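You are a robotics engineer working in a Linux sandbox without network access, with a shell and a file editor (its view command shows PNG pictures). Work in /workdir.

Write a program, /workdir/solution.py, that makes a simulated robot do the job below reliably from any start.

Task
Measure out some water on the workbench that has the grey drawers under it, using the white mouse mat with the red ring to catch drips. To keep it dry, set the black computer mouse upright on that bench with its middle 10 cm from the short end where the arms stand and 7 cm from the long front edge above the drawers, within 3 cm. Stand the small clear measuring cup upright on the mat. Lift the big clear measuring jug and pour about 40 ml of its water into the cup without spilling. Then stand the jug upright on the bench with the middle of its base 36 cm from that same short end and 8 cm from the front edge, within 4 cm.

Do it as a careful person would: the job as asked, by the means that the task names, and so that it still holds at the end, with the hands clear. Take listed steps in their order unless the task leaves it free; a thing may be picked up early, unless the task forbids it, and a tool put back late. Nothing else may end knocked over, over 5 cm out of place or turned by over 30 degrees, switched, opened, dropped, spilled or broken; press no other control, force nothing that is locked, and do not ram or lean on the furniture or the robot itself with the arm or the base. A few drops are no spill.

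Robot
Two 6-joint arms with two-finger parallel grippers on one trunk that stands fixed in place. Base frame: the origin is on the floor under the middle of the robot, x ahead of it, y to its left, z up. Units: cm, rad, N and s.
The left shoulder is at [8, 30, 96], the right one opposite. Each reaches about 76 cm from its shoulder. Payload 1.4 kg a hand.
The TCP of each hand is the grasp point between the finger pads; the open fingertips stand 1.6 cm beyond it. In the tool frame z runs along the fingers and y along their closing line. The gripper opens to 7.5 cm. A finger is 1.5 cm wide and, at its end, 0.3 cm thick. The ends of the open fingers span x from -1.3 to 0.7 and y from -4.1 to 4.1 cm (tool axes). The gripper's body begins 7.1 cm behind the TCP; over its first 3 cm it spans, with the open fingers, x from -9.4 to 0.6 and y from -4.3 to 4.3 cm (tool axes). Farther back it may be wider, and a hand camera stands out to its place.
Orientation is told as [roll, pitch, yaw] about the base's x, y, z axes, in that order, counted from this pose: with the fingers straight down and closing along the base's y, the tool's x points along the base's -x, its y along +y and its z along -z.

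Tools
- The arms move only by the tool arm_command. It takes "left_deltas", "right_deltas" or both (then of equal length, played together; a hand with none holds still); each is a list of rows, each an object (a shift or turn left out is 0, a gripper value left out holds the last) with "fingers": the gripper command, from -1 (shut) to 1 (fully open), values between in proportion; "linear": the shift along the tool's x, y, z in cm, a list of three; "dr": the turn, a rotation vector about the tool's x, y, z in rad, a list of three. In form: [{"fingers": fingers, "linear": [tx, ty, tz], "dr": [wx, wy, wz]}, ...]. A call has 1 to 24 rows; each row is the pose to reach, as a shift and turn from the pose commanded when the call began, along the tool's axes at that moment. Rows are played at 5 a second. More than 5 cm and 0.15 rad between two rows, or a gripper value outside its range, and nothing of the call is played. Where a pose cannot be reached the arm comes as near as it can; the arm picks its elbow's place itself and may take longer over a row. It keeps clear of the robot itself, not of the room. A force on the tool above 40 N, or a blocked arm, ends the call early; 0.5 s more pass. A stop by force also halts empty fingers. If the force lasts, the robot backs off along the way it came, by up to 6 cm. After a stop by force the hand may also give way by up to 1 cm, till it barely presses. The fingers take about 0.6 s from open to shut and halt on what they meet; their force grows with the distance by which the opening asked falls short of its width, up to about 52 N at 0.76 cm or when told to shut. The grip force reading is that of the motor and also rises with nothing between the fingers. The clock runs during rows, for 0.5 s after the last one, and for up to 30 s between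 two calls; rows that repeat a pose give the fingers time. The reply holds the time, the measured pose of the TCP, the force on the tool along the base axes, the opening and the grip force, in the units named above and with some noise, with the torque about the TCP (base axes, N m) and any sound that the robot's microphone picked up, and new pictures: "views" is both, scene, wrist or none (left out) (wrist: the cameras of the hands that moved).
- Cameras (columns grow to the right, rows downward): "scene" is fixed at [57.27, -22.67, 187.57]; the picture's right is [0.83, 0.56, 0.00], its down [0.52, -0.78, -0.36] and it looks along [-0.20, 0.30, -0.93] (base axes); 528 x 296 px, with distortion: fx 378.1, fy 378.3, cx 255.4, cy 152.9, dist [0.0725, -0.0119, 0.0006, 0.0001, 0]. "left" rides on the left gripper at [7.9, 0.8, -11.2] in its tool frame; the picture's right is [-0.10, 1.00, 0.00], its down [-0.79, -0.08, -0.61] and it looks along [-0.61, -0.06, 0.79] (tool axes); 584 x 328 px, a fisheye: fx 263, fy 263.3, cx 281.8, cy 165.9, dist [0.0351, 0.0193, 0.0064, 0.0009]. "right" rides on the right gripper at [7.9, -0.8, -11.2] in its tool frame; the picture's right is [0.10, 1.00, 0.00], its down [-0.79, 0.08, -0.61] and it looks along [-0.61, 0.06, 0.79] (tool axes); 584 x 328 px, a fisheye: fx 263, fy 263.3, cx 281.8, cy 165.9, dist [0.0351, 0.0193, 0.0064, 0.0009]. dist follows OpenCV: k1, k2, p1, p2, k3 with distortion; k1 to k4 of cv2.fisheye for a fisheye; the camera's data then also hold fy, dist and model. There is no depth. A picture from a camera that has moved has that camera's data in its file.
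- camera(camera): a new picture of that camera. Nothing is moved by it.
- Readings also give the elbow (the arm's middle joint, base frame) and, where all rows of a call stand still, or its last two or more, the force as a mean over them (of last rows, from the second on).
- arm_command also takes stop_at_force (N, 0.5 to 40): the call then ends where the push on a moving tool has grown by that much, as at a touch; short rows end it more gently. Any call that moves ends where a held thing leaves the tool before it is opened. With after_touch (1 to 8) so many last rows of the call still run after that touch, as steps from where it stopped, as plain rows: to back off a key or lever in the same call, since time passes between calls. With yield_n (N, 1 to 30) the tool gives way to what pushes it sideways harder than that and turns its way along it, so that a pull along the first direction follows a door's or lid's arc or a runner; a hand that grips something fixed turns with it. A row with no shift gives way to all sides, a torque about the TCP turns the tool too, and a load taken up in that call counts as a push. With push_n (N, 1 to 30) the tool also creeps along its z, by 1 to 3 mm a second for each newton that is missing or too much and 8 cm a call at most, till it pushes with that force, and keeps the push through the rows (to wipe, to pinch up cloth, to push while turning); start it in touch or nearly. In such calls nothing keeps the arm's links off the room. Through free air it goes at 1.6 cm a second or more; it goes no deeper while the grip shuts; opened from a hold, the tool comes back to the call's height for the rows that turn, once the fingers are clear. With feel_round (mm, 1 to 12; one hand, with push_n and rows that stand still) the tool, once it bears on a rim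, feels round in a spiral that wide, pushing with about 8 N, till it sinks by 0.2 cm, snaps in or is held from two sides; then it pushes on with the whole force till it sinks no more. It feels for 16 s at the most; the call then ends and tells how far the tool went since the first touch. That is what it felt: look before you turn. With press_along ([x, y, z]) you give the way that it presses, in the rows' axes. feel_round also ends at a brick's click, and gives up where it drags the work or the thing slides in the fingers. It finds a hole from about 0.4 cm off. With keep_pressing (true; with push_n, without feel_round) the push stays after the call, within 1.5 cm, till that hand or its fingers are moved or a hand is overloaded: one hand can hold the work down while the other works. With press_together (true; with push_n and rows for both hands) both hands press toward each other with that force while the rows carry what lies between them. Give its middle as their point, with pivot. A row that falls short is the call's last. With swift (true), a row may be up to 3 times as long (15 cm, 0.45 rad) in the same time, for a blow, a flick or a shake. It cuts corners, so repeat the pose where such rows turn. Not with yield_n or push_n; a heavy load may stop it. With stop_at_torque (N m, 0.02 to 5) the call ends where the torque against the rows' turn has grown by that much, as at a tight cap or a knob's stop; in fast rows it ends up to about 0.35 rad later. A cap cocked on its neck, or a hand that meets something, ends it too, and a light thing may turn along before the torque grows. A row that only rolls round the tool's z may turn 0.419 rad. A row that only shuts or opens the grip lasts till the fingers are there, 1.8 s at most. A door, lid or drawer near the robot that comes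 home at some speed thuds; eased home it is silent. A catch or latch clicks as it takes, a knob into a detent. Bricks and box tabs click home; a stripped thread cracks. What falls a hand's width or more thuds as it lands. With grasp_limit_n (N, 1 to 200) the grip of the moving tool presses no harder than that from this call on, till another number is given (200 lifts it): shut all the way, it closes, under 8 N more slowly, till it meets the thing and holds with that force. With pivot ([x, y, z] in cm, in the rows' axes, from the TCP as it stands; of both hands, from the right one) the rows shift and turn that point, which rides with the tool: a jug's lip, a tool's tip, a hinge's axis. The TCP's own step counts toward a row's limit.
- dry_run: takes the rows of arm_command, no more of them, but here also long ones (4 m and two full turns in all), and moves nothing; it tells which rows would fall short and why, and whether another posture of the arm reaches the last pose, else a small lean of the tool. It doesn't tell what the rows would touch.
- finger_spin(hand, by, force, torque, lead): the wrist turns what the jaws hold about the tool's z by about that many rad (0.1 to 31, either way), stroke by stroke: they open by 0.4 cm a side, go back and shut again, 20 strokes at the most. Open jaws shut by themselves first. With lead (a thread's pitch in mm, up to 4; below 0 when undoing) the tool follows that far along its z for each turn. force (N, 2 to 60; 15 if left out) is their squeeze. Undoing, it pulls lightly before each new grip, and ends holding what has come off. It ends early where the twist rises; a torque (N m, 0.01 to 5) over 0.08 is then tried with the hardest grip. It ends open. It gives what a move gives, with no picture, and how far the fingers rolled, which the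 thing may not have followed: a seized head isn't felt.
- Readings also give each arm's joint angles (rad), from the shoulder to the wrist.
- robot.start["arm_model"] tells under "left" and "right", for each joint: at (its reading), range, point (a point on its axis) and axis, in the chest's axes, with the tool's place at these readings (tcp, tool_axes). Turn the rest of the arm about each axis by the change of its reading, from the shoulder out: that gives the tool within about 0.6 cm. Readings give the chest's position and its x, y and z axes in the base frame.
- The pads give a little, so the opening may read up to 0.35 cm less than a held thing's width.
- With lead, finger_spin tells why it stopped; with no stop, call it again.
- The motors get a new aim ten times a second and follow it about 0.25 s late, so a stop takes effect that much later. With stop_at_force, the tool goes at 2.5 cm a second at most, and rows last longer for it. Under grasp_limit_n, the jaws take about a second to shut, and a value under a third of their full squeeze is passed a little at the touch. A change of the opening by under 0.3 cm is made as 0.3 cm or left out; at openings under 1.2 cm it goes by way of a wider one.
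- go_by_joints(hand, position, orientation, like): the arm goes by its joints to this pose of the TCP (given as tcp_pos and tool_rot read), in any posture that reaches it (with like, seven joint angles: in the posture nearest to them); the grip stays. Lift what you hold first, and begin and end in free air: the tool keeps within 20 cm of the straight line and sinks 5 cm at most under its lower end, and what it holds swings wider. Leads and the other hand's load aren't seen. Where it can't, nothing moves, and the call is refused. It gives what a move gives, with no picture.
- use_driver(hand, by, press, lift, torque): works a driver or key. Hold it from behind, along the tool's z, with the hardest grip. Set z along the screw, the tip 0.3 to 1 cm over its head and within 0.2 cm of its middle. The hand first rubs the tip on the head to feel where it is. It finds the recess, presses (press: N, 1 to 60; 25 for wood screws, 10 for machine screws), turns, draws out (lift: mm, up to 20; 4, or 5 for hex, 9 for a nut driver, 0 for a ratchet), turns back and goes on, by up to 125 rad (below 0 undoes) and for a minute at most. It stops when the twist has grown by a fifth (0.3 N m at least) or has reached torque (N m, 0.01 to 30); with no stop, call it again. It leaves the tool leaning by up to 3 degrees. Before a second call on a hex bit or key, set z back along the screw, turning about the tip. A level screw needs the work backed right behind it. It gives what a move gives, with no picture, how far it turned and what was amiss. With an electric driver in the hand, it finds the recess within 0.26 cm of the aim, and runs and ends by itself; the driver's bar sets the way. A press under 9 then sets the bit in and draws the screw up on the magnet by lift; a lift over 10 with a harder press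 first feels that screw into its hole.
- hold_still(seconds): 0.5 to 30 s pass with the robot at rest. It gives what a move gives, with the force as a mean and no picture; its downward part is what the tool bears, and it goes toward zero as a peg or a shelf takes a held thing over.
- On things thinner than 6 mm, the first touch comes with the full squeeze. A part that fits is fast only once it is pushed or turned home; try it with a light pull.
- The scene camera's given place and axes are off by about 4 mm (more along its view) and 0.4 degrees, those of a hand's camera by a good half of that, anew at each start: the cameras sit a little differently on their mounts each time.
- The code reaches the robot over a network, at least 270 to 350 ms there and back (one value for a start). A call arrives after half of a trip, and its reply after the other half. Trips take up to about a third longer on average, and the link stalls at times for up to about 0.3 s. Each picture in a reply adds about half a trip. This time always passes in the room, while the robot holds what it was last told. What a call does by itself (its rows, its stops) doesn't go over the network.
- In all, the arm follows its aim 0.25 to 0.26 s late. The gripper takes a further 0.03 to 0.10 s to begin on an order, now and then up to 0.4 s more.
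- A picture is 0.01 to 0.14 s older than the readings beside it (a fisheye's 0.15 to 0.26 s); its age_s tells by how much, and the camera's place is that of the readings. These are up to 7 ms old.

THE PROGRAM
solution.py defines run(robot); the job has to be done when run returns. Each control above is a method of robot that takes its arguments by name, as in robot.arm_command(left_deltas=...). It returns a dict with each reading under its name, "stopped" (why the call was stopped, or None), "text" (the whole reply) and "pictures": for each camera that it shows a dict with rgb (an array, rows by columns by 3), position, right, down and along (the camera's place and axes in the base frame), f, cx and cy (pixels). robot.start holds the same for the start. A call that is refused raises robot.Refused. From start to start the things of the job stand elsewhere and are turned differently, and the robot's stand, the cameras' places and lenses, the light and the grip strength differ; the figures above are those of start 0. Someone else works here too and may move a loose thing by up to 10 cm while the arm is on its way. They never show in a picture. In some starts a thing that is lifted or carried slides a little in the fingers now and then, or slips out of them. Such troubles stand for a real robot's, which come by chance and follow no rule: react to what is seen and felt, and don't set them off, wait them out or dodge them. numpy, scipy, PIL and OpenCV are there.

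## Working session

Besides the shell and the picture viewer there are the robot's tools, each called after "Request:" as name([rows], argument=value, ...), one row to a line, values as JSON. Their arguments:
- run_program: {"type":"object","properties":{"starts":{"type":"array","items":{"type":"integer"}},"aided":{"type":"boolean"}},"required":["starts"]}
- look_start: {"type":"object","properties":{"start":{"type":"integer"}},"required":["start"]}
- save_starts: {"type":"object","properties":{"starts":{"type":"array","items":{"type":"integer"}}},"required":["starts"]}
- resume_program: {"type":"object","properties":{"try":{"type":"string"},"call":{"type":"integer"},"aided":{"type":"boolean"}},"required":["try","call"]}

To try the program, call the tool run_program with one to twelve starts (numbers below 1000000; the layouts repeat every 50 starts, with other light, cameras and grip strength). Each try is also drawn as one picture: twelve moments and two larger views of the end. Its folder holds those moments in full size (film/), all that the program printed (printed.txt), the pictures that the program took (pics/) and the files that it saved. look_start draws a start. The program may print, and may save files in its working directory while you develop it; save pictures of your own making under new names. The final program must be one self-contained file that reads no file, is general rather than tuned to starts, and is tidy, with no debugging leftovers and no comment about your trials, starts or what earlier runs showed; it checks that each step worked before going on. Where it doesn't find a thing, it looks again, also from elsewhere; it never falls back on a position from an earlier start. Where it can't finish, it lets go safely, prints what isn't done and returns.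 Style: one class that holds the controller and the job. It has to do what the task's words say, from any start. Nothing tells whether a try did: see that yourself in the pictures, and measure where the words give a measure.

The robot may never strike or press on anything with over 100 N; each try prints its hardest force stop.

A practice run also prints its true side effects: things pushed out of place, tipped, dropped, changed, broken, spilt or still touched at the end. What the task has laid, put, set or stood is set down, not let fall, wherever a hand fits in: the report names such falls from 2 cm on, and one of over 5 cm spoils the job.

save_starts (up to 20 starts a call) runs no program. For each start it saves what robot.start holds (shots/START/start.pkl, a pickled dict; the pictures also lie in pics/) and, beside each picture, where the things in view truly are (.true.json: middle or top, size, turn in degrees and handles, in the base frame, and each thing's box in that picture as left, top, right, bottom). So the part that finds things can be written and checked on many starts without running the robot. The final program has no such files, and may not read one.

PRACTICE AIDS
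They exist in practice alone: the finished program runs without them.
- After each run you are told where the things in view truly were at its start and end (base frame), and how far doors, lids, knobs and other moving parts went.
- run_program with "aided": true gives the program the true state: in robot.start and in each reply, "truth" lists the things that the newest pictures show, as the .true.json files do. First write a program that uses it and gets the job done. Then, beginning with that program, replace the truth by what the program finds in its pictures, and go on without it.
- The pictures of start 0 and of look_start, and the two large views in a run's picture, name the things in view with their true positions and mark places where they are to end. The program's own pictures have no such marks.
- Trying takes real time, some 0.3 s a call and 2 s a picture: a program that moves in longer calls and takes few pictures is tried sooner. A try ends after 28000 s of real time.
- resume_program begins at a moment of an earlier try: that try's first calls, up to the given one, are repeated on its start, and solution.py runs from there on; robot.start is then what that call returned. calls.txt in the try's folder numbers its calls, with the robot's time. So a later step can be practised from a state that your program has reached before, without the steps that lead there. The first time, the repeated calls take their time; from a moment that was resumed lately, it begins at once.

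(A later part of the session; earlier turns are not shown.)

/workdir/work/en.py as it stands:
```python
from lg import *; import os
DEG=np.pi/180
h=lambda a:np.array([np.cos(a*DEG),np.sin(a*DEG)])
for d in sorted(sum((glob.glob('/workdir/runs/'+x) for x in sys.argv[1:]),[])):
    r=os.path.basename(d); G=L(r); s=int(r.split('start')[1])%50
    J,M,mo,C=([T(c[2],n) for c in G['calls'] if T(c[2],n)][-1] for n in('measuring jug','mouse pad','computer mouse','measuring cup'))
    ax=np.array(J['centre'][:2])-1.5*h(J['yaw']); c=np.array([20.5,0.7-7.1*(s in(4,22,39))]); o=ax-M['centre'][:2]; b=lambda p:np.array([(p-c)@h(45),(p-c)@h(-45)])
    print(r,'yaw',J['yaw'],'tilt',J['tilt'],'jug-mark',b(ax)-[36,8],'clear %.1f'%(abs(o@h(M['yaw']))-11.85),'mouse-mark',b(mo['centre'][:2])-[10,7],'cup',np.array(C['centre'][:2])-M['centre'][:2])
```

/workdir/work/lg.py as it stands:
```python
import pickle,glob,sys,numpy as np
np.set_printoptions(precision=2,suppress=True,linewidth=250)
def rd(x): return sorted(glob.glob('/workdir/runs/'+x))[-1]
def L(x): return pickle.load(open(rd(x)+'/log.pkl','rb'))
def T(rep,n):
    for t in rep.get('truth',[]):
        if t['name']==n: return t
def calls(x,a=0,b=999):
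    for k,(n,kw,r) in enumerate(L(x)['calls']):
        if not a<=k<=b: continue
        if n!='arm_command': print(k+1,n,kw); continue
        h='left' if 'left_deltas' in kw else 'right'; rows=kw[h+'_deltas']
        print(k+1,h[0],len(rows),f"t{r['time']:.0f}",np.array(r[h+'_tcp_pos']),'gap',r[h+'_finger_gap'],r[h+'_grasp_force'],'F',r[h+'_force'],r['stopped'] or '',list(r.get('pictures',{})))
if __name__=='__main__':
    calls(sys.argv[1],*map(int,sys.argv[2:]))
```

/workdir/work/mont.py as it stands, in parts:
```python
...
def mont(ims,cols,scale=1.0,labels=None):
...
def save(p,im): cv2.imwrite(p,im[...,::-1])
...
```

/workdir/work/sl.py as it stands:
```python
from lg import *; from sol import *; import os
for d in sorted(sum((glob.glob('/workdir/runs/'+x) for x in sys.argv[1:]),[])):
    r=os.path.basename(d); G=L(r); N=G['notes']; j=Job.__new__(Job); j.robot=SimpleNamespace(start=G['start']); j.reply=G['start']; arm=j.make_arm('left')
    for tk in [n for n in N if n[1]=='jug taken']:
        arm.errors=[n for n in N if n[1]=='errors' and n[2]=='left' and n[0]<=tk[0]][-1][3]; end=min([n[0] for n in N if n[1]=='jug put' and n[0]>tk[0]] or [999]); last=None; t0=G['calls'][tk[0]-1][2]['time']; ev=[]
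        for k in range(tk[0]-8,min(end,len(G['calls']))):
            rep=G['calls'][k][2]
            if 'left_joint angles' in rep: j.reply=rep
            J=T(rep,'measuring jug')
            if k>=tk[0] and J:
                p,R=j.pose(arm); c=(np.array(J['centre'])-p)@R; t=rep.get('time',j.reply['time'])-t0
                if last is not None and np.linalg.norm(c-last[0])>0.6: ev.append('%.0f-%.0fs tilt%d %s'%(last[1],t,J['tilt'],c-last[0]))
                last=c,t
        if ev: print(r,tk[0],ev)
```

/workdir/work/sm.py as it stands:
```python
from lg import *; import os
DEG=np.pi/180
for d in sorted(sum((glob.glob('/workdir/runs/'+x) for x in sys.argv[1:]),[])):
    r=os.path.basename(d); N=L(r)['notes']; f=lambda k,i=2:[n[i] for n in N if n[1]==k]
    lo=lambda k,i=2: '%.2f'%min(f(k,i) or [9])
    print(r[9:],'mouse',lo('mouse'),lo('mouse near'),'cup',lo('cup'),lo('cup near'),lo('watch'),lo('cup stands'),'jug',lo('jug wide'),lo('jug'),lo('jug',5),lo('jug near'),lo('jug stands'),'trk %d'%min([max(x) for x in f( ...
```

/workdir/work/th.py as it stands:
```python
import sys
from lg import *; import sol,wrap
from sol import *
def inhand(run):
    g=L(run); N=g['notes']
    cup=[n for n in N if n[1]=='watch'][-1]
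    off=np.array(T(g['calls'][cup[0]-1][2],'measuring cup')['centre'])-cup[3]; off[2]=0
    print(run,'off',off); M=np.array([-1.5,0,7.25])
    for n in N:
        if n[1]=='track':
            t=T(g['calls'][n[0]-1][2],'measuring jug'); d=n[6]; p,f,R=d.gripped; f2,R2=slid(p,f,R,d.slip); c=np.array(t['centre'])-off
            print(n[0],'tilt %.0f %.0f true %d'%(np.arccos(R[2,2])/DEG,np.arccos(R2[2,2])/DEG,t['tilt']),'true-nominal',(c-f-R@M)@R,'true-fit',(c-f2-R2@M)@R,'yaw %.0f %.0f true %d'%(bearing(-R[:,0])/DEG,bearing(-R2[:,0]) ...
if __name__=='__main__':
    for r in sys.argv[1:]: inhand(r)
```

Request:
run_program(starts=[321,325,332,333,334,335,336,338,340,341], aided=true)

```text
start 321: the program ran to its end; ended at 278 s after 185 calls; force stops 0; side effects: none; picture: runs/027_start321/film.png
truly, at the start (base frame, cm): computer mouse middle [49.6, 4.9, 94.2], turned -117.0 degrees; workbench right end top [36.1, 4.9, 92.0], turned -135.0 degrees; measuring cup middle [38.9, -13.4, 94.5], turned 22.0 degrees; mouse pad middle [54.2, 1.8, 92.1], turned -115.0 degrees; measuring jug middle [58.1, 27.1, 99.2], turned -132.0 degrees; workbench middle [113.1, 50.6, 46.0], turned -135.0 degrees; degreaser can middle [60.1, -26.5, 101.4], turned -75.0 degrees; workshop sign middle [63.8, -15.3, 104.4], turned -132.0 degrees
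truly, at the end (base frame, cm): computer mouse middle [33.5, 1.6, 93.9], turned -121.0 degrees; workbench right end top [36.1, 4.9, 92.0], turned -135.0 degrees; measuring cup middle [54.0, 1.5, 94.8], turned 22.0 degrees; mouse pad middle [54.3, 1.8, 92.1], turned -115.0 degrees; measuring jug middle [53.1, 19.7, 99.2], turned -130.0 degrees; workbench middle [113.1, 50.6, 46.0], turned -135.0 degrees; degreaser can middle [60.1, -26.5, 101.4], turned -75.0 degrees; workshop sign middle [63.8, -15.3, 104.4], turned -132.0 degrees; gear shifter middle [37.9, 70.4, 116.2], turned to 0.0 degrees (shut 0.0, open 60.0); rear brake lever middle [39.5, 71.0, 112.8], turned to -0.0 degrees (shut 0.0, open 13.0)
truly, parts that move: gear shifter turns from 0 (shut) to 60 (open) degrees: 0 at the start, 0 to 0 on the way, 0 at the end; rear brake lever turns from 0 (shut) to 13 (open) degrees: -0 at the start, -0 to -0 on the way, -0 at the end; top chest drawer slides from 0 (shut) to 380 (open) mm: 0 at the start, 0 to 0 on the way, 0 at the end; second chest drawer slides from 0 (shut) to 380 (open) mm: 0 at the start, 0 to 0 on the way, 0 at the end
Done: about 46 ml are in the cup.

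start 325: the program ran to its end; ended at 263 s after 179 calls; force stops 0; side effects: none; picture: runs/027_start325/film.png
truly, at the start (base frame, cm): computer mouse middle [49.6, 4.9, 94.2], turned -117.0 degrees; workbench right end top [36.1, 4.9, 92.0], turned -135.0 degrees; measuring cup middle [38.0, -7.1, 94.5], turned -130.0 degrees; mouse pad middle [54.2, 1.8, 92.1], turned -115.0 degrees; measuring jug middle [56.2, 25.1, 99.2], turned -135.0 degrees; workbench middle [113.1, 50.6, 46.0], turned -135.0 degrees; workshop sign middle [63.8, -15.3, 104.4], turned -132.0 degrees
truly, at the end (base frame, cm): computer mouse middle [33.4, 1.6, 93.9], turned -116.0 degrees; workbench right end top [36.1, 4.9, 92.0], turned -135.0 degrees; measuring cup middle [54.4, 1.4, 94.8], turned -140.0 degrees; mouse pad middle [54.3, 1.8, 92.1], turned -115.0 degrees; measuring jug middle [53.3, 19.9, 99.2], turned -135.0 degrees; workbench middle [113.1, 50.6, 46.0], turned -135.0 degrees; degreaser can middle [60.1, -26.5, 101.4], turned -75.0 degrees; workshop sign middle [63.8, -15.3, 104.4], turned -132.0 degrees
truly, parts that move: top chest drawer slides from 0 (shut) to 380 (open) mm: 0 at the start, 0 to 0 on the way, 0 at the end; second chest drawer slides from 0 (shut) to 380 (open) mm: 0 at the start, 0 to 0 on the way, 0 at the end; rear brake lever turns from 0 (shut) to 13 (open) degrees: -0 at the start, -0 to -0 on the way, -0 at the end; gear shifter turns from 0 (shut) to 60 (open) degrees: 0 at the start, 0 to 0 on the way, 0 at the end
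Done: about 42 ml are in the cup.

start 332: the program ran to its end; ended at 259 s after 181 calls; force stops 0; side effects: none; picture: runs/027_start332/film.png
truly, at the start (base frame, cm): computer mouse middle [49.6, 4.9, 94.2], turned -117.0 degrees; workbench right end top [36.1, 4.9, 92.0], turned -135.0 degrees; measuring cup middle [41.0, -12.3, 94.5], turned 35.0 degrees; mouse pad middle [54.2, 1.8, 92.1], turned -115.0 degrees; measuring jug middle [56.2, 25.1, 99.2], turned -135.0 degrees; workbench middle [113.1, 50.6, 46.0], turned -135.0 degrees; workshop sign middle [63.8, -15.3, 104.4], turned -132.0 degrees
truly, at the end (base frame, cm): computer mouse middle [33.6, 1.7, 93.9], turned -116.0 degrees; workbench right end top [36.1, 4.9, 92.0], turned -135.0 degrees; measuring cup middle [54.2, 1.8, 94.8], turned 33.0 degrees; mouse pad middle [54.3, 1.8, 92.1], turned -115.0 degrees; measuring jug middle [52.6, 20.2, 99.2], turned -134.0 degrees; workbench middle [113.1, 50.6, 46.0], turned -135.0 degrees; workshop sign middle [63.8, -15.3, 104.4], turned -132.0 degrees; gear shifter middle [37.9, 70.4, 116.2], turned to 0.0 degrees (shut 0.0, open 60.0); rear brake lever middle [39.5, 71.0, 112.8], turned to -0.0 degrees (shut 0.0, open 13.0)
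truly, parts that move: gear shifter turns from 0 (shut) to 60 (open) degrees: 0 at the start, 0 to 0 on the way, 0 at the end; rear brake lever turns from 0 (shut) to 13 (open) degrees: -0 at the start, -0 to -0 on the way, -0 at the end; top chest drawer slides from 0 (shut) to 380 (open) mm: 0 at the start, 0 to 0 on the way, 0 at the end; second chest drawer slides from 0 (shut) to 380 (open) mm: 0 at the start, 0 to 0 on the way, 0 at the end; vice handle turns from 0 (shut) to 6300 (open) degrees: 3960 at the start, 3960 to 3960 on the way, 3960 at the end
Done: about 37 ml are in the cup.

start 333: the program ran to its end; ended at 278 s after 184 calls; force stops 0; side effects: none; picture: runs/027_start333/film.png
truly, at the start (base frame, cm): computer mouse middle [49.6, 4.9, 94.2], turned -117.0 degrees; workbench right end top [36.1, 4.9, 92.0], turned -135.0 degrees; measuring cup middle [39.4, -10.4, 94.5], turned 169.0 degrees; mouse pad middle [54.2, 1.8, 92.1], turned -115.0 degrees; measuring jug middle [56.2, 25.1, 99.2], turned -135.0 degrees; workbench middle [113.1, 50.6, 46.0], turned -135.0 degrees; degreaser can middle [60.1, -26.5, 101.4], turned -75.0 degrees; workshop sign middle [63.8, -15.3, 104.4], turned -132.0 degrees; vice handle middle [-4.0, -50.6, 96.1], turned to 3960.0 degrees (shut 0.0, open 6300.0)
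truly, at the end (base frame, cm): computer mouse middle [32.9, 1.9, 93.9], turned -117.0 degrees; workbench right end top [36.1, 4.9, 92.0], turned -135.0 degrees; measuring cup middle [54.0, 1.8, 94.8], turned 169.0 degrees; mouse pad middle [54.3, 1.8, 92.1], turned -115.0 degrees; measuring jug middle [52.3, 20.7, 99.2], turned -130.0 degrees; workbench middle [113.1, 50.6, 46.0], turned -135.0 degrees; degreaser can middle [60.1, -26.5, 101.4], turned -75.0 degrees; workshop sign middle [63.8, -15.3, 104.4], turned -132.0 degrees; vice handle middle [-4.0, -50.6, 96.1], turned to 3960.0 degrees (shut 0.0, open 6300.0); gear shifter middle [37.9, 70.4, 116.2], turned to 0.0 degrees (shut 0.0, open 60.0); rear brake lever middle [39.5, 71.0, 112.8], turned to -0.0 degrees (shut 0.0, open 13.0)
truly, parts that move: vice handle turns from 0 (shut) to 6300 (open) degrees: 3960 at the start, 3960 to 3960 on the way, 3960 at the end; gear shifter turns from 0 (shut) to 60 (open) degrees: 0 at the start, 0 to 0 on the way, 0 at the end; rear brake lever turns from 0 (shut) to 13 (open) degrees: -0 at the start, -0 to -0 on the way, -0 at the end; top chest drawer slides from 0 (shut) to 380 (open) mm: 0 at the start, 0 to 0 on the way, 0 at the end; second chest drawer slides from 0 (shut) to 380 (open) mm: 0 at the start, 0 to 0 on the way, 0 at the end
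Done: about 42 ml are in the cup.

start 334: the program ran to its end; ended at 271 s after 179 calls; force stops 0; side effects: none; picture: runs/027_start334/film.png
truly, at the start (base frame, cm): computer mouse middle [49.6, 4.9, 94.2], turned -117.0 degrees; workbench right end top [36.1, 4.9, 92.0], turned -135.0 degrees; measuring cup middle [43.8, -18.4, 94.5], turned 55.0 degrees; mouse pad middle [54.2, 1.8, 92.1], turned -115.0 degrees; measuring jug middle [56.2, 25.1, 99.2], turned -135.0 degrees; workbench middle [113.1, 50.6, 46.0], turned -135.0 degrees; degreaser can middle [60.1, -26.5, 101.4], turned -75.0 degrees; workshop sign middle [63.8, -15.3, 104.4], turned -132.0 degrees; vice handle middle [-4.0, -50.6, 96.1], turned to 3960.0 degrees (shut 0.0, open 6300.0)
truly, at the end (base frame, cm): computer mouse middle [33.5, 1.7, 93.9], turned -117.0 degrees; workbench right end top [36.1, 4.9, 92.0], turned -135.0 degrees; measuring cup middle [54.2, 1.9, 94.8], turned 55.0 degrees; mouse pad middle [54.3, 1.8, 92.1], turned -115.0 degrees; measuring jug middle [52.2, 20.2, 99.2], turned -134.0 degrees; workbench middle [113.1, 50.6, 46.0], turned -135.0 degrees; degreaser can middle [60.1, -26.5, 101.4], turned -75.0 degrees; workshop sign middle [63.8, -15.3, 104.4], turned -132.0 degrees; vice handle middle [-4.0, -50.6, 96.1], turned to 3960.0 degrees (shut 0.0, open 6300.0)
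truly, parts that move: vice handle turns from 0 (shut) to 6300 (open) degrees: 3960 at the start, 3960 to 3960 on the way, 3960 at the end; top chest drawer slides from 0 (shut) to 380 (open) mm: 0 at the start, 0 to 0 on the way, 0 at the end; second chest drawer slides from 0 (shut) to 380 (open) mm: 0 at the start, 0 to 0 on the way, 0 at the end; rear brake lever turns from 0 (shut) to 13 (open) degrees: -0 at the start, -0 to -0 on the way, -0 at the end; gear shifter turns from 0 (shut) to 60 (open) degrees: 0 at the start, 0 to 0 on the way, 0 at the end
Done: about 40 ml are in the cup.

start 335: the program ran to its end; ended at 262 s after 173 calls; force stops 0; side effects: none; picture: runs/027_start335/film.png
truly, at the start (base frame, cm): computer mouse middle [49.6, 4.9, 94.2], turned -117.0 degrees; workbench right end top [36.1, 4.9, 92.0], turned -135.0 degrees; measuring cup middle [42.4, -15.5, 94.5], turned 94.0 degrees; mouse pad middle [54.2, 1.8, 92.1], turned -115.0 degrees; measuring jug middle [57.5, 27.7, 99.2], turned -127.0 degrees; workbench middle [113.1, 50.6, 46.0], turned -135.0 degrees; degreaser can middle [60.1, -26.5, 101.4], turned -75.0 degrees; workshop sign middle [63.8, -15.3, 104.4], turned -132.0 degrees
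truly, at the end (base frame, cm): computer mouse middle [33.5, 1.7, 93.9], turned -117.0 degrees; workbench right end top [36.1, 4.9, 92.0], turned -135.0 degrees; measuring cup middle [54.1, 1.2, 94.8], turned 95.0 degrees; mouse pad middle [54.3, 1.8, 92.1], turned -115.0 degrees; measuring jug middle [52.5, 20.3, 99.2], turned -135.0 degrees; workbench middle [113.1, 50.6, 46.0], turned -135.0 degrees; degreaser can middle [60.1, -26.5, 101.4], turned -75.0 degrees; workshop sign middle [63.8, -15.3, 104.4], turned -132.0 degrees; gear shifter middle [37.9, 70.4, 116.2], turned to 0.0 degrees (shut 0.0, open 60.0); rear brake lever middle [39.5, 71.0, 112.8], turned to -0.0 degrees (shut 0.0, open 13.0)
truly, parts that move: gear shifter turns from 0 (shut) to 60 (open) degrees: 0 at the start, 0 to 0 on the way, 0 at the end; rear brake lever turns from 0 (shut) to 13 (open) degrees: -0 at the start, -0 to -0 on the way, -0 at the end; top chest drawer slides from 0 (shut) to 380 (open) mm: 0 at the start, 0 to 0 on the way, 0 at the end; second chest drawer slides from 0 (shut) to 380 (open) mm: 0 at the start, 0 to 0 on the way, 0 at the end
Done: about 38 ml are in the cup.

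start 336: the program ran to its end; ended at 251 s after 173 calls; force stops 0; side effects: none; picture: runs/027_start336/film.png
truly, at the start (base frame, cm): computer mouse middle [49.6, 4.9, 94.2], turned -117.0 degrees; workbench right end top [36.1, 4.9, 92.0], turned -135.0 degrees; measuring cup middle [41.6, -15.1, 94.5], turned -59.0 degrees; mouse pad middle [54.2, 1.8, 92.1], turned -115.0 degrees; measuring jug middle [56.2, 25.1, 99.2], turned -135.0 degrees; workbench middle [113.1, 50.6, 46.0], turned -135.0 degrees; workshop sign middle [63.8, -15.3, 104.4], turned -132.0 degrees
truly, at the end (base frame, cm): computer mouse middle [33.6, 1.7, 93.9], turned -120.0 degrees; workbench right end top [36.1, 4.9, 92.0], turned -135.0 degrees; measuring cup middle [54.1, 1.5, 94.8], turned -58.0 degrees; mouse pad middle [54.3, 1.8, 92.1], turned -115.0 degrees; measuring jug middle [53.1, 20.0, 99.2], turned -134.0 degrees; workbench middle [113.1, 50.6, 46.0], turned -135.0 degrees; degreaser can middle [60.1, -26.5, 101.4], turned -75.0 degrees; workshop sign middle [63.8, -15.3, 104.4], turned -132.0 degrees; gear shifter middle [37.9, 70.4, 116.2], turned to 0.0 degrees (shut 0.0, open 60.0); rear brake lever middle [39.5, 71.0, 112.8], turned to -0.0 degrees (shut 0.0, open 13.0)
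truly, parts that move: gear shifter turns from 0 (shut) to 60 (open) degrees: 0 at the start, 0 to 0 on the way, 0 at the end; rear brake lever turns from 0 (shut) to 13 (open) degrees: -0 at the start, -0 to -0 on the way, -0 at the end; top chest drawer slides from 0 (shut) to 380 (open) mm: 0 at the start, 0 to 0 on the way, 0 at the end; second chest drawer slides from 0 (shut) to 380 (open) mm: 0 at the start, 0 to 0 on the way, 0 at the end
Done: about 43 ml are in the cup.

start 338: the program ran to its end; ended at 258 s after 176 calls; force stops 0; side effects: none; picture: runs/027_start338/film.png
truly, at the start (base frame, cm): computer mouse middle [49.6, 4.9, 94.2], turned -117.0 degrees; workbench right end top [36.1, 4.9, 92.0], turned -135.0 degrees; measuring cup middle [37.1, -9.8, 94.5], turned -138.0 degrees; mouse pad middle [54.2, 1.8, 92.1], turned -115.0 degrees; measuring jug middle [53.0, 24.1, 99.2], turned -134.0 degrees; workbench middle [113.1, 50.6, 46.0], turned -135.0 degrees; workshop sign middle [63.8, -15.3, 104.4], turned -132.0 degrees
truly, at the end (base frame, cm): computer mouse middle [33.0, 2.3, 93.9], turned -117.0 degrees; workbench right end top [36.1, 4.9, 92.0], turned -135.0 degrees; measuring cup middle [54.1, 1.5, 94.8], turned -138.0 degrees; mouse pad middle [54.3, 1.8, 92.1], turned -115.0 degrees; measuring jug middle [52.9, 20.2, 99.2], turned -133.0 degrees; workbench middle [113.1, 50.6, 46.0], turned -135.0 degrees; degreaser can middle [60.1, -26.5, 101.4], turned -75.0 degrees; workshop sign middle [63.8, -15.3, 104.4], turned -132.0 degrees
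truly, parts that move: top chest drawer slides from 0 (shut) to 380 (open) mm: 0 at the start, 0 to 0 on the way, 0 at the end; second chest drawer slides from 0 (shut) to 380 (open) mm: 0 at the start, 0 to 0 on the way, 0 at the end; rear brake lever turns from 0 (shut) to 13 (open) degrees: -0 at the start, -0 to -0 on the way, -0 at the end; gear shifter turns from 0 (shut) to 60 (open) degrees: 0 at the start, 0 to 0 on the way, 0 at the end
Done: about 43 ml are in the cup.

start 340: the program ran to its end; ended at 338 s after 228 calls; force stops 0; side effects: spilled 6 ml or g; something was spilt; picture: runs/027_start340/film.png
truly, at the start (base frame, cm): computer mouse middle [49.6, 4.9, 94.2], turned -117.0 degrees; workbench right end top [36.1, 4.9, 92.0], turned -135.0 degrees; measuring cup middle [43.0, -14.6, 94.5], turned 125.0 degrees; mouse pad middle [54.2, 1.8, 92.1], turned -115.0 degrees; measuring jug middle [56.2, 25.1, 99.2], turned -135.0 degrees; workbench middle [113.1, 50.6, 46.0], turned -135.0 degrees; degreaser can middle [60.1, -26.5, 101.4], turned -75.0 degrees; workshop sign middle [63.8, -15.3, 104.4], turned -132.0 degrees; vice handle middle [-4.0, -50.6, 96.1], turned to 3960.0 degrees (shut 0.0, open 6300.0)
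truly, at the end (base frame, cm): computer mouse middle [33.3, 2.0, 93.9], turned -117.0 degrees; workbench right end top [36.1, 4.9, 92.0], turned -135.0 degrees; measuring cup middle [54.3, 1.2, 94.8], turned 125.0 degrees; mouse pad middle [54.3, 1.8, 92.1], turned -115.0 degrees; measuring jug middle [52.8, 20.4, 99.2], turned -136.0 degrees; workbench middle [113.1, 50.6, 46.0], turned -135.0 degrees; degreaser can middle [60.1, -26.5, 101.4], turned -75.0 degrees; workshop sign middle [63.8, -15.3, 104.4], turned -132.0 degrees
truly, parts that move: vice handle turns from 0 (shut) to 6300 (open) degrees: 3960 at the start, 3960 to 3960 on the way, 3960 at the end; top chest drawer slides from 0 (shut) to 380 (open) mm: 0 at the start, 0 to 0 on the way, 0 at the end; second chest drawer slides from 0 (shut) to 380 (open) mm: 0 at the start, 0 to 0 on the way, 0 at the end; rear brake lever turns from 0 (shut) to 13 (open) degrees: -0 at the start, -0 to -0 on the way, -0 at the end; gear shifter turns from 0 (shut) to 60 (open) degrees: 0 at the start, 0 to 0 on the way, 0 at the end
Done: about 42 ml are in the cup.

start 341: the program ran to its end; ended at 272 s after 185 calls; force stops 0; side effects: none; picture: runs/027_start341/film.png
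truly, at the start (base frame, cm): computer mouse middle [49.6, 4.9, 94.2], turned -117.0 degrees; workbench right end top [36.1, 4.9, 92.0], turned -135.0 degrees; measuring cup middle [40.6, -11.6, 94.5], turned -7.0 degrees; mouse pad middle [54.2, 1.8, 92.1], turned -115.0 degrees; measuring jug middle [56.2, 25.1, 99.2], turned -135.0 degrees; workbench middle [113.1, 50.6, 46.0], turned -135.0 degrees; workshop sign middle [63.8, -15.3, 104.4], turned -132.0 degrees
truly, at the end (base frame, cm): computer mouse middle [33.8, 1.7, 93.9], turned -118.0 degrees; workbench right end top [36.1, 4.9, 92.0], turned -135.0 degrees; measuring cup middle [54.4, 1.5, 94.8], turned -7.0 degrees; mouse pad middle [54.3, 1.8, 92.1], turned -115.0 degrees; measuring jug middle [53.5, 20.3, 99.2], turned -136.0 degrees; workbench middle [113.1, 50.6, 46.0], turned -135.0 degrees; degreaser can middle [60.1, -26.5, 101.4], turned -75.0 degrees; workshop sign middle [63.8, -15.3, 104.4], turned -132.0 degrees
truly, parts that move: top chest drawer slides from 0 (shut) to 380 (open) mm: 0 at the start, 0 to 0 on the way, 0 at the end; second chest drawer slides from 0 (shut) to 380 (open) mm: 0 at the start, 0 to 0 on the way, 0 at the end; rear brake lever turns from 0 (shut) to 13 (open) degrees: -0 at the start, -0 to -0 on the way, -0 at the end; gear shifter turns from 0 (shut) to 60 (open) degrees: 0 at the start, 0 to 0 on the way, 0 at the end
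Done: about 44 ml are in the cup.
```

```bash
cd /workdir/work; python en.py '027_*' | cut -c1-110; python sm.py '027_*'; grep -v "look \|cup stands\| mat \|jug near\|mouse" ../runs/027_start340/notes.txt | cut -c1-150 | awk '/gauge/{printf "%s:%s@%s ",$2,$5,$6;next}{print}'; python th.py 027_start340; python sl.py 027_start340; python lg.py 027_start340 84 104
```

```text
027_start321 yaw -130.0 tilt 0 jug-mark [1.98 1.49] clear 5.3 mouse-mark [-0.17  1.56] cup [-0.3 -0.3]
027_start325 yaw -135.0 tilt 0 jug-mark [2.27 1.62] clear 5.5 mouse-mark [-0.24  1.49] cup [ 0.1 -0.4]
027_start332 yaw -134.0 tilt 0 jug-mark [1.99 0.88] clear 5.5 mouse-mark [-0.03  1.56] cup [-0.1  0. ]
027_start333 yaw -130.0 tilt 0 jug-mark [2.12 0.21] clear 5.9 mouse-mark [-0.38  0.92] cup [-0.3  0. ]
027_start334 yaw -134.0 tilt 0 jug-mark [1.7 0.6] clear 5.4 mouse-mark [-0.1   1.49] cup [-0.1  0.1]
027_start335 yaw -135.0 tilt 0 jug-mark [1.99 0.77] clear 5.6 mouse-mark [-0.1   1.49] cup [-0.2 -0.6]
027_start336 yaw -134.0 tilt 0 jug-mark [2.2  1.38] clear 5.6 mouse-mark [-0.03  1.56] cup [-0.2 -0.3]
027_start338 yaw -133.0 tilt 0 jug-mark [2.2  1.07] clear 5.7 mouse-mark [-0.03  0.71] cup [-0.2 -0.3]
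027_start340 yaw -136.0 tilt 0 jug-mark [2.27 0.94] clear 5.8 mouse-mark [-0.03  1.13] cup [ 0.  -0.6]
027_start341 yaw -136.0 tilt 0 jug-mark [2.69 1.5 ] clear 6.0 mouse-mark [0.11 1.7 ] cup [ 0.1 -0.3]
321 mouse 0.34 0.46 cup 0.46 0.45 0.49 0.47 jug 0.64 0.98 0.54 0.55 0.75 trk 41 agree 103 miss 0.0 [46.] []
325 mouse 0.35 0.45 cup 0.32 0.31 0.44 0.36 jug 0.40 0.84 0.54 0.45 0.88 trk 34 agree 81 miss 0.0 [42.] []
332 mouse 0.29 0.48 cup 0.42 0.45 0.53 0.52 jug 0.75 0.99 0.44 0.90 0.94 trk 49 agree 54 miss 0.0 [33. 37.] []
333 mouse 0.39 0.46 cup 0.36 0.44 0.44 0.42 jug 0.66 0.88 0.36 0.76 0.84 trk 45 agree 103 miss 0.0 [42.] []
334 mouse 0.39 0.50 cup 0.43 0.44 0.48 0.43 jug 0.63 0.96 0.27 0.76 0.87 trk 44 agree 102 miss 0.0 [40.] []
335 mouse 0.32 0.51 cup 0.51 0.58 0.54 0.47 jug 0.70 0.95 0.45 0.68 0.68 trk 42 agree 86 miss 0.0 [38.] []
336 mouse 0.36 0.52 cup 0.53 0.58 0.51 0.46 jug 0.50 0.88 0.46 0.73 0.87 trk 56 agree 81 miss 0.0 [43.] []
338 mouse 0.36 0.46 cup 0.47 0.51 0.50 0.48 jug 0.51 0.97 0.47 0.41 0.81 trk 44 agree 106 miss 0.0 [43.] []
340 mouse 0.36 0.45 cup 0.47 0.46 0.49 0.41 jug 0.46 0.97 0.39 0.81 0.84 trk 41 agree 73 miss 0.0 [42.] ['the jug has slid in th']
341 mouse 0.35 0.56 cup 0.46 0.50 0.53 0.47 jug 0.53 0.96 0.40 0.54 0.84 trk 51 agree 81 miss 0.0 [44.] []
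14 t25 taken 5.44 [ 0.19 -0.12  2.37]
22 t38 put 5.44 [ 0.17 -0.21  2.56] 2.37
35 t60 cup 0.47 [ 43.47 -14.08  92.  ] None   
35 t60 cup way 23.02 23.02 35.00 0.00
37 t63 cup near 0.46 [0.1 0.  0. ]
42 t73 taken 5.81 [0.18 0.09 3.34]
51 t88 put 5.81 [0.17 0.2  3.6 ] 3.34
56 t97 watch 0.49 [54.45  1.75 92.3 ] [-0.2 -0.4  0. ] 0.63 [ 0.85 -0.65  0.  ] 
63 t106 jug wide 0.74 [57.49 26.82 92.  ]  
69 t117 jug 0.99 [57.39 26.82 92.  ] 5.30 0.44 -133.00   
69 t117 grip plan 74 3 6.63
77 t132 jug taken 0.99 [51.07 19.72 98.71] 
83 t141 track 0.00 [73. 36. 48. 65. 73. 70. 63.] [-0.23 -0.03 -1.27] [9.72 0.97 0.88]     
83 t141 trouble the jug has slid in the fingers RuntimeError
86 t144 track 0.00 [86. 22. 28. 42. 88. 79. 64.] [-0.39  0.2  -1.17] [ 9.4   1.72 -0.15]     
93 t157 jug put [47.25 14.9  99.32]  [0.29 0.49 0.47 0.59 0.28 0.24]
103 t175 jug wide 0.46 [53.89 22.02 92.  ]  
109 t186 jug 0.97 [53.59 21.82 92.  ] 5.20 0.39 -134.00   
109 t186 grip plan 74 3 6.63
124 t211 jug taken 0.97 [47.28 14.73 98.83] 
129 t217 track 0.00 [74. 30. 35. 74. 79. 47. 25.] [-0.21 -0.13 -0.58] [0.11 0.83 1.02]     
129 t217 brim 54.00 10.25
134 t229 track 32.00 [46. 30. 42. 46. 46. 40. 23.] [-0.11 -0.31 -0.9 ] [1.14 1.14 0.49]     
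140 t236 track 43.00 [42. 31. 26. 45. 41. 34. 23.] [-0.48 -0.38 -0.56] [ 0.08  1.59 -1.43]     
146 t244 track 49.00 [38. 27. 32. 36. 36. 41. 27.] [ 0.21  0.13 -0.57] [ 0.81  1.32 -0.26]     
148 t247 empty  [54.45  1.75 92.3 ]
t249:0.00@52.85 t250:0.00@53.20 t252:0.00@53.55 t254:0.00@53.90 t255:0.00@54.25 t257:0.00@54.60 t258:0.00@54.95 t260:0.00@55.30 t261:0.00@55.65 t263:0.00@56.00 t264:0.00@56.35 t266:0.00@56.70 t268:0.00@57.05 t269:0.00@57.40 t271:0.00@57.75 t272:0.00@58.10 t274:5.87@58.45 t275:7.36@58.67 t277:21.23@58.89 t278:27.65@58.89 t280:26.03@58.89 t281:29.28@59.11 t283:30.10@59.33 t284:36.75@59.55 t288:41.85@54.55 198 t288 calm 41.85
203 t300 track 0.00 [77. 23. 73. 71. 79. 35. 29.] [-0.63 -0.12 -0.29] [0.15 1.47 0.19]     
211 t314 jug put [47.7  15.16 98.77]  [ 0.06  1.08  0.52 -0.69 -0.04 -0.02]
221 t328 jug stands 0.84 [0.65 0.05 0.  ]
027_start340 off [-0.45 -0.45  0.  ]
83 tilt 1 9 true 10 true-nominal [-0.01  0.18 -1.27] true-fit [0.21 0.17 0.09] yaw -135 -134 true -135
86 tilt 9 1 true 2 true-nominal [-0.08  0.09 -1.2 ] true-fit [ 0.29 -0.01  0.19] yaw -136 -136 true -137
129 tilt 1 1 true 1 true-nominal [-0.01 -0.06 -0.53] true-fit [ 0.2  -0.07  0.17] yaw -134 -133 true -134
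134 tilt 31 32 true 32 true-nominal [-0.19 -0.3  -0.82] true-fit [-0.09 -0.06  0.23] yaw -171 -171 true -171
140 tilt 40 42 true 41 true-nominal [-0.34 -0.53 -0.64] true-fit [0.13 0.04 0.15] yaw -174 -176 true -176
146 tilt 48 49 true 49 true-nominal [ 0.19 -0.12 -0.64] true-fit [-0.03 -0.21  0.11] yaw -167 -168 true -167
203 tilt 2 1 true 1 true-nominal [-0.14 -0.12 -0.33] true-fit [ 0.49 -0.03  0.16] yaw -135 -134 true -135
027_start340 77 ['5-7s tilt8 [ 0.96 -0.05 -0.24]']
027_start340 124 ['6-12s tilt0 [ 0.05 -0.28  0.54]', '78-83s tilt1 [-0.26 -0.77 -0.11]']
85 camera {'camera': 'right'}
86 camera {'camera': 'scene'}
87 l 1 t146 [ 46.53  14.66 105.  ] gap 0.95 59.0 F [1.7, 0.5, -4.4]  []
88 l 4 t148 [ 46.5   14.63 102.78] gap 0.95 59.1 F [0.4, 1.5, -2.2]  []
89 l 2 t150 [ 46.64  14.62 102.57] gap 0.95 58.7 F [-0.1, 0.3, -2.8]  []
90 l 7 t152 [ 46.5   14.52 100.56] gap 0.95 58.9 F [0.4, -0.3, -1.0]  []
91 l 1 t153 [ 46.65  14.53 100.39] gap 0.95 59.0 F [-0.1, 0.5, -1.9]  []
92 l 1 t154 [ 46.73  14.53 100.29] gap 0.95 58.8 F [0.4, 0.7, -1.1]  []
93 l 10 t157 [46.57 14.55 99.98] gap 0.95 59.3 F [-0.8, -0.4, 3.1]  []
94 l 4 t160 [ 46.6   14.54 100.01] gap 2.96 0.1 F [0.0, -0.5, 0.5]  []
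95 l 8 t162 [41.41 19.1  99.77] gap 2.96 0.1 F [5.4, -1.5, -1.8]  []
96 l 3 t163 [ 39.    21.12 103.55] gap 2.96 0.0 F [0.7, -2.7, -2.7]  []
97 l 14 t167 [ 29.83  36.05 106.04] gap 2.96 0.1 F [-0.8, -2.9, -2.1]  []
98 go_by_joints {'hand': 'left', 'position': [29.78429434687496, 36.132049301106946, 106.18158649117257], 'orientation': [0.03026494929750087, -0.46202672772246745, -0.0275205875113625], 'like': [-0.276, -0.304, 0.0, 1.777, 1.216, 1.457, -0.283]}
99 camera {'camera': 'scene'}
100 camera {'camera': 'right'}
101 camera {'camera': 'right'}
102 l 14 t173 [ 44.43   5.03 118.57] gap 0.0 40.2 F [-3.7, 4.9, -7.4]  []
103 l 2 t175 [ 44.43   5.03 118.58] gap 0.0 40.1 F [-3.4, 4.5, -4.4]  ['left']
104 l 6 t177 [ 35.82  13.91 109.03] gap 0.0 40.1 F [4.0, -3.2, 4.8]  []
105 l 2 t178 [ 35.81  13.92 108.99] gap 0.0 40.1 F [2.7, -2.1, 3.1]  ['left']
```

```bash
cd /workdir/work; cat > sp.py <<'EOF'
from lg import *; from mont import *
r=sys.argv[1]; G=L(r); ims=[];lab=[]
for k in map(int,sys.argv[2:]):
    for n,p in G['calls'][k-1][2]['pictures'].items():
        im=p['rgb']; ims.append(im[::-1,::-1] if n!='scene' else im); lab.append(f'{k} {n}')
save('a.png',mont(ims,3,1,lab))
EOF
python - <<'EOF'
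from lg import *
G=L('027_start340'); print([(k+1,list(c[2]['pictures'])[0][0]) for k,c in enumerate(G['calls']) if c[2].get('pictures') and k>56])
for k,c in enumerate(G['calls']):
    t=c[2].get('text','')
    for w in('sound','splash','drip','heard'):
        if w in t and 'sound: none' not in t: print(k+1,[l for l in t.split('\n') if w in l][:1]); break
EOF
rm -f a.png; python sp.py 027_start340 60 82 100 148 182 186 188 198 218
```

```text
[(59, 's'), (60, 'r'), (61, 'r'), (63, 'l'), (65, 'l'), (67, 'l'), (69, 'l'), (71, 's'), (74, 's'), (82, 'r'), (83, 's'), (85, 'r'), (86, 's'), (99, 's'), (100, 'r'), (101, 'r'), (103, 'l'), (105, 'l'), (107, 'l'), (109, 'l'), (112, 's'), (116, 's'), (128, 'r'), (129, 's'), (133, 'r'), (134, 's'), (139, 'r'), (140, 's'), (145, 'r'), (146, 's'), (148, 'r'), (150, 'r'), (152, 'r'), (154, 'r'), (156, 'r'), (158, 'r'), (160, 'r'), (162, 'r'), (164, 'r'), (166, 'r'), (168, 'r'), (170, 'r'), (172, 'r'), (174, 'r'), (176, 'r'), (178, 'r'), (180, 'r'), (182, 'r'), (184, 'r'), (186, 'r'), (188, 'r'), (190, 'r'), (192, 'r'), (194, 'r'), (196, 'r'), (198, 'r'), (202, 'r'), (203, 's'), (217, 's'), (218, 'r'), (221, 's'), (224, 's')]
```

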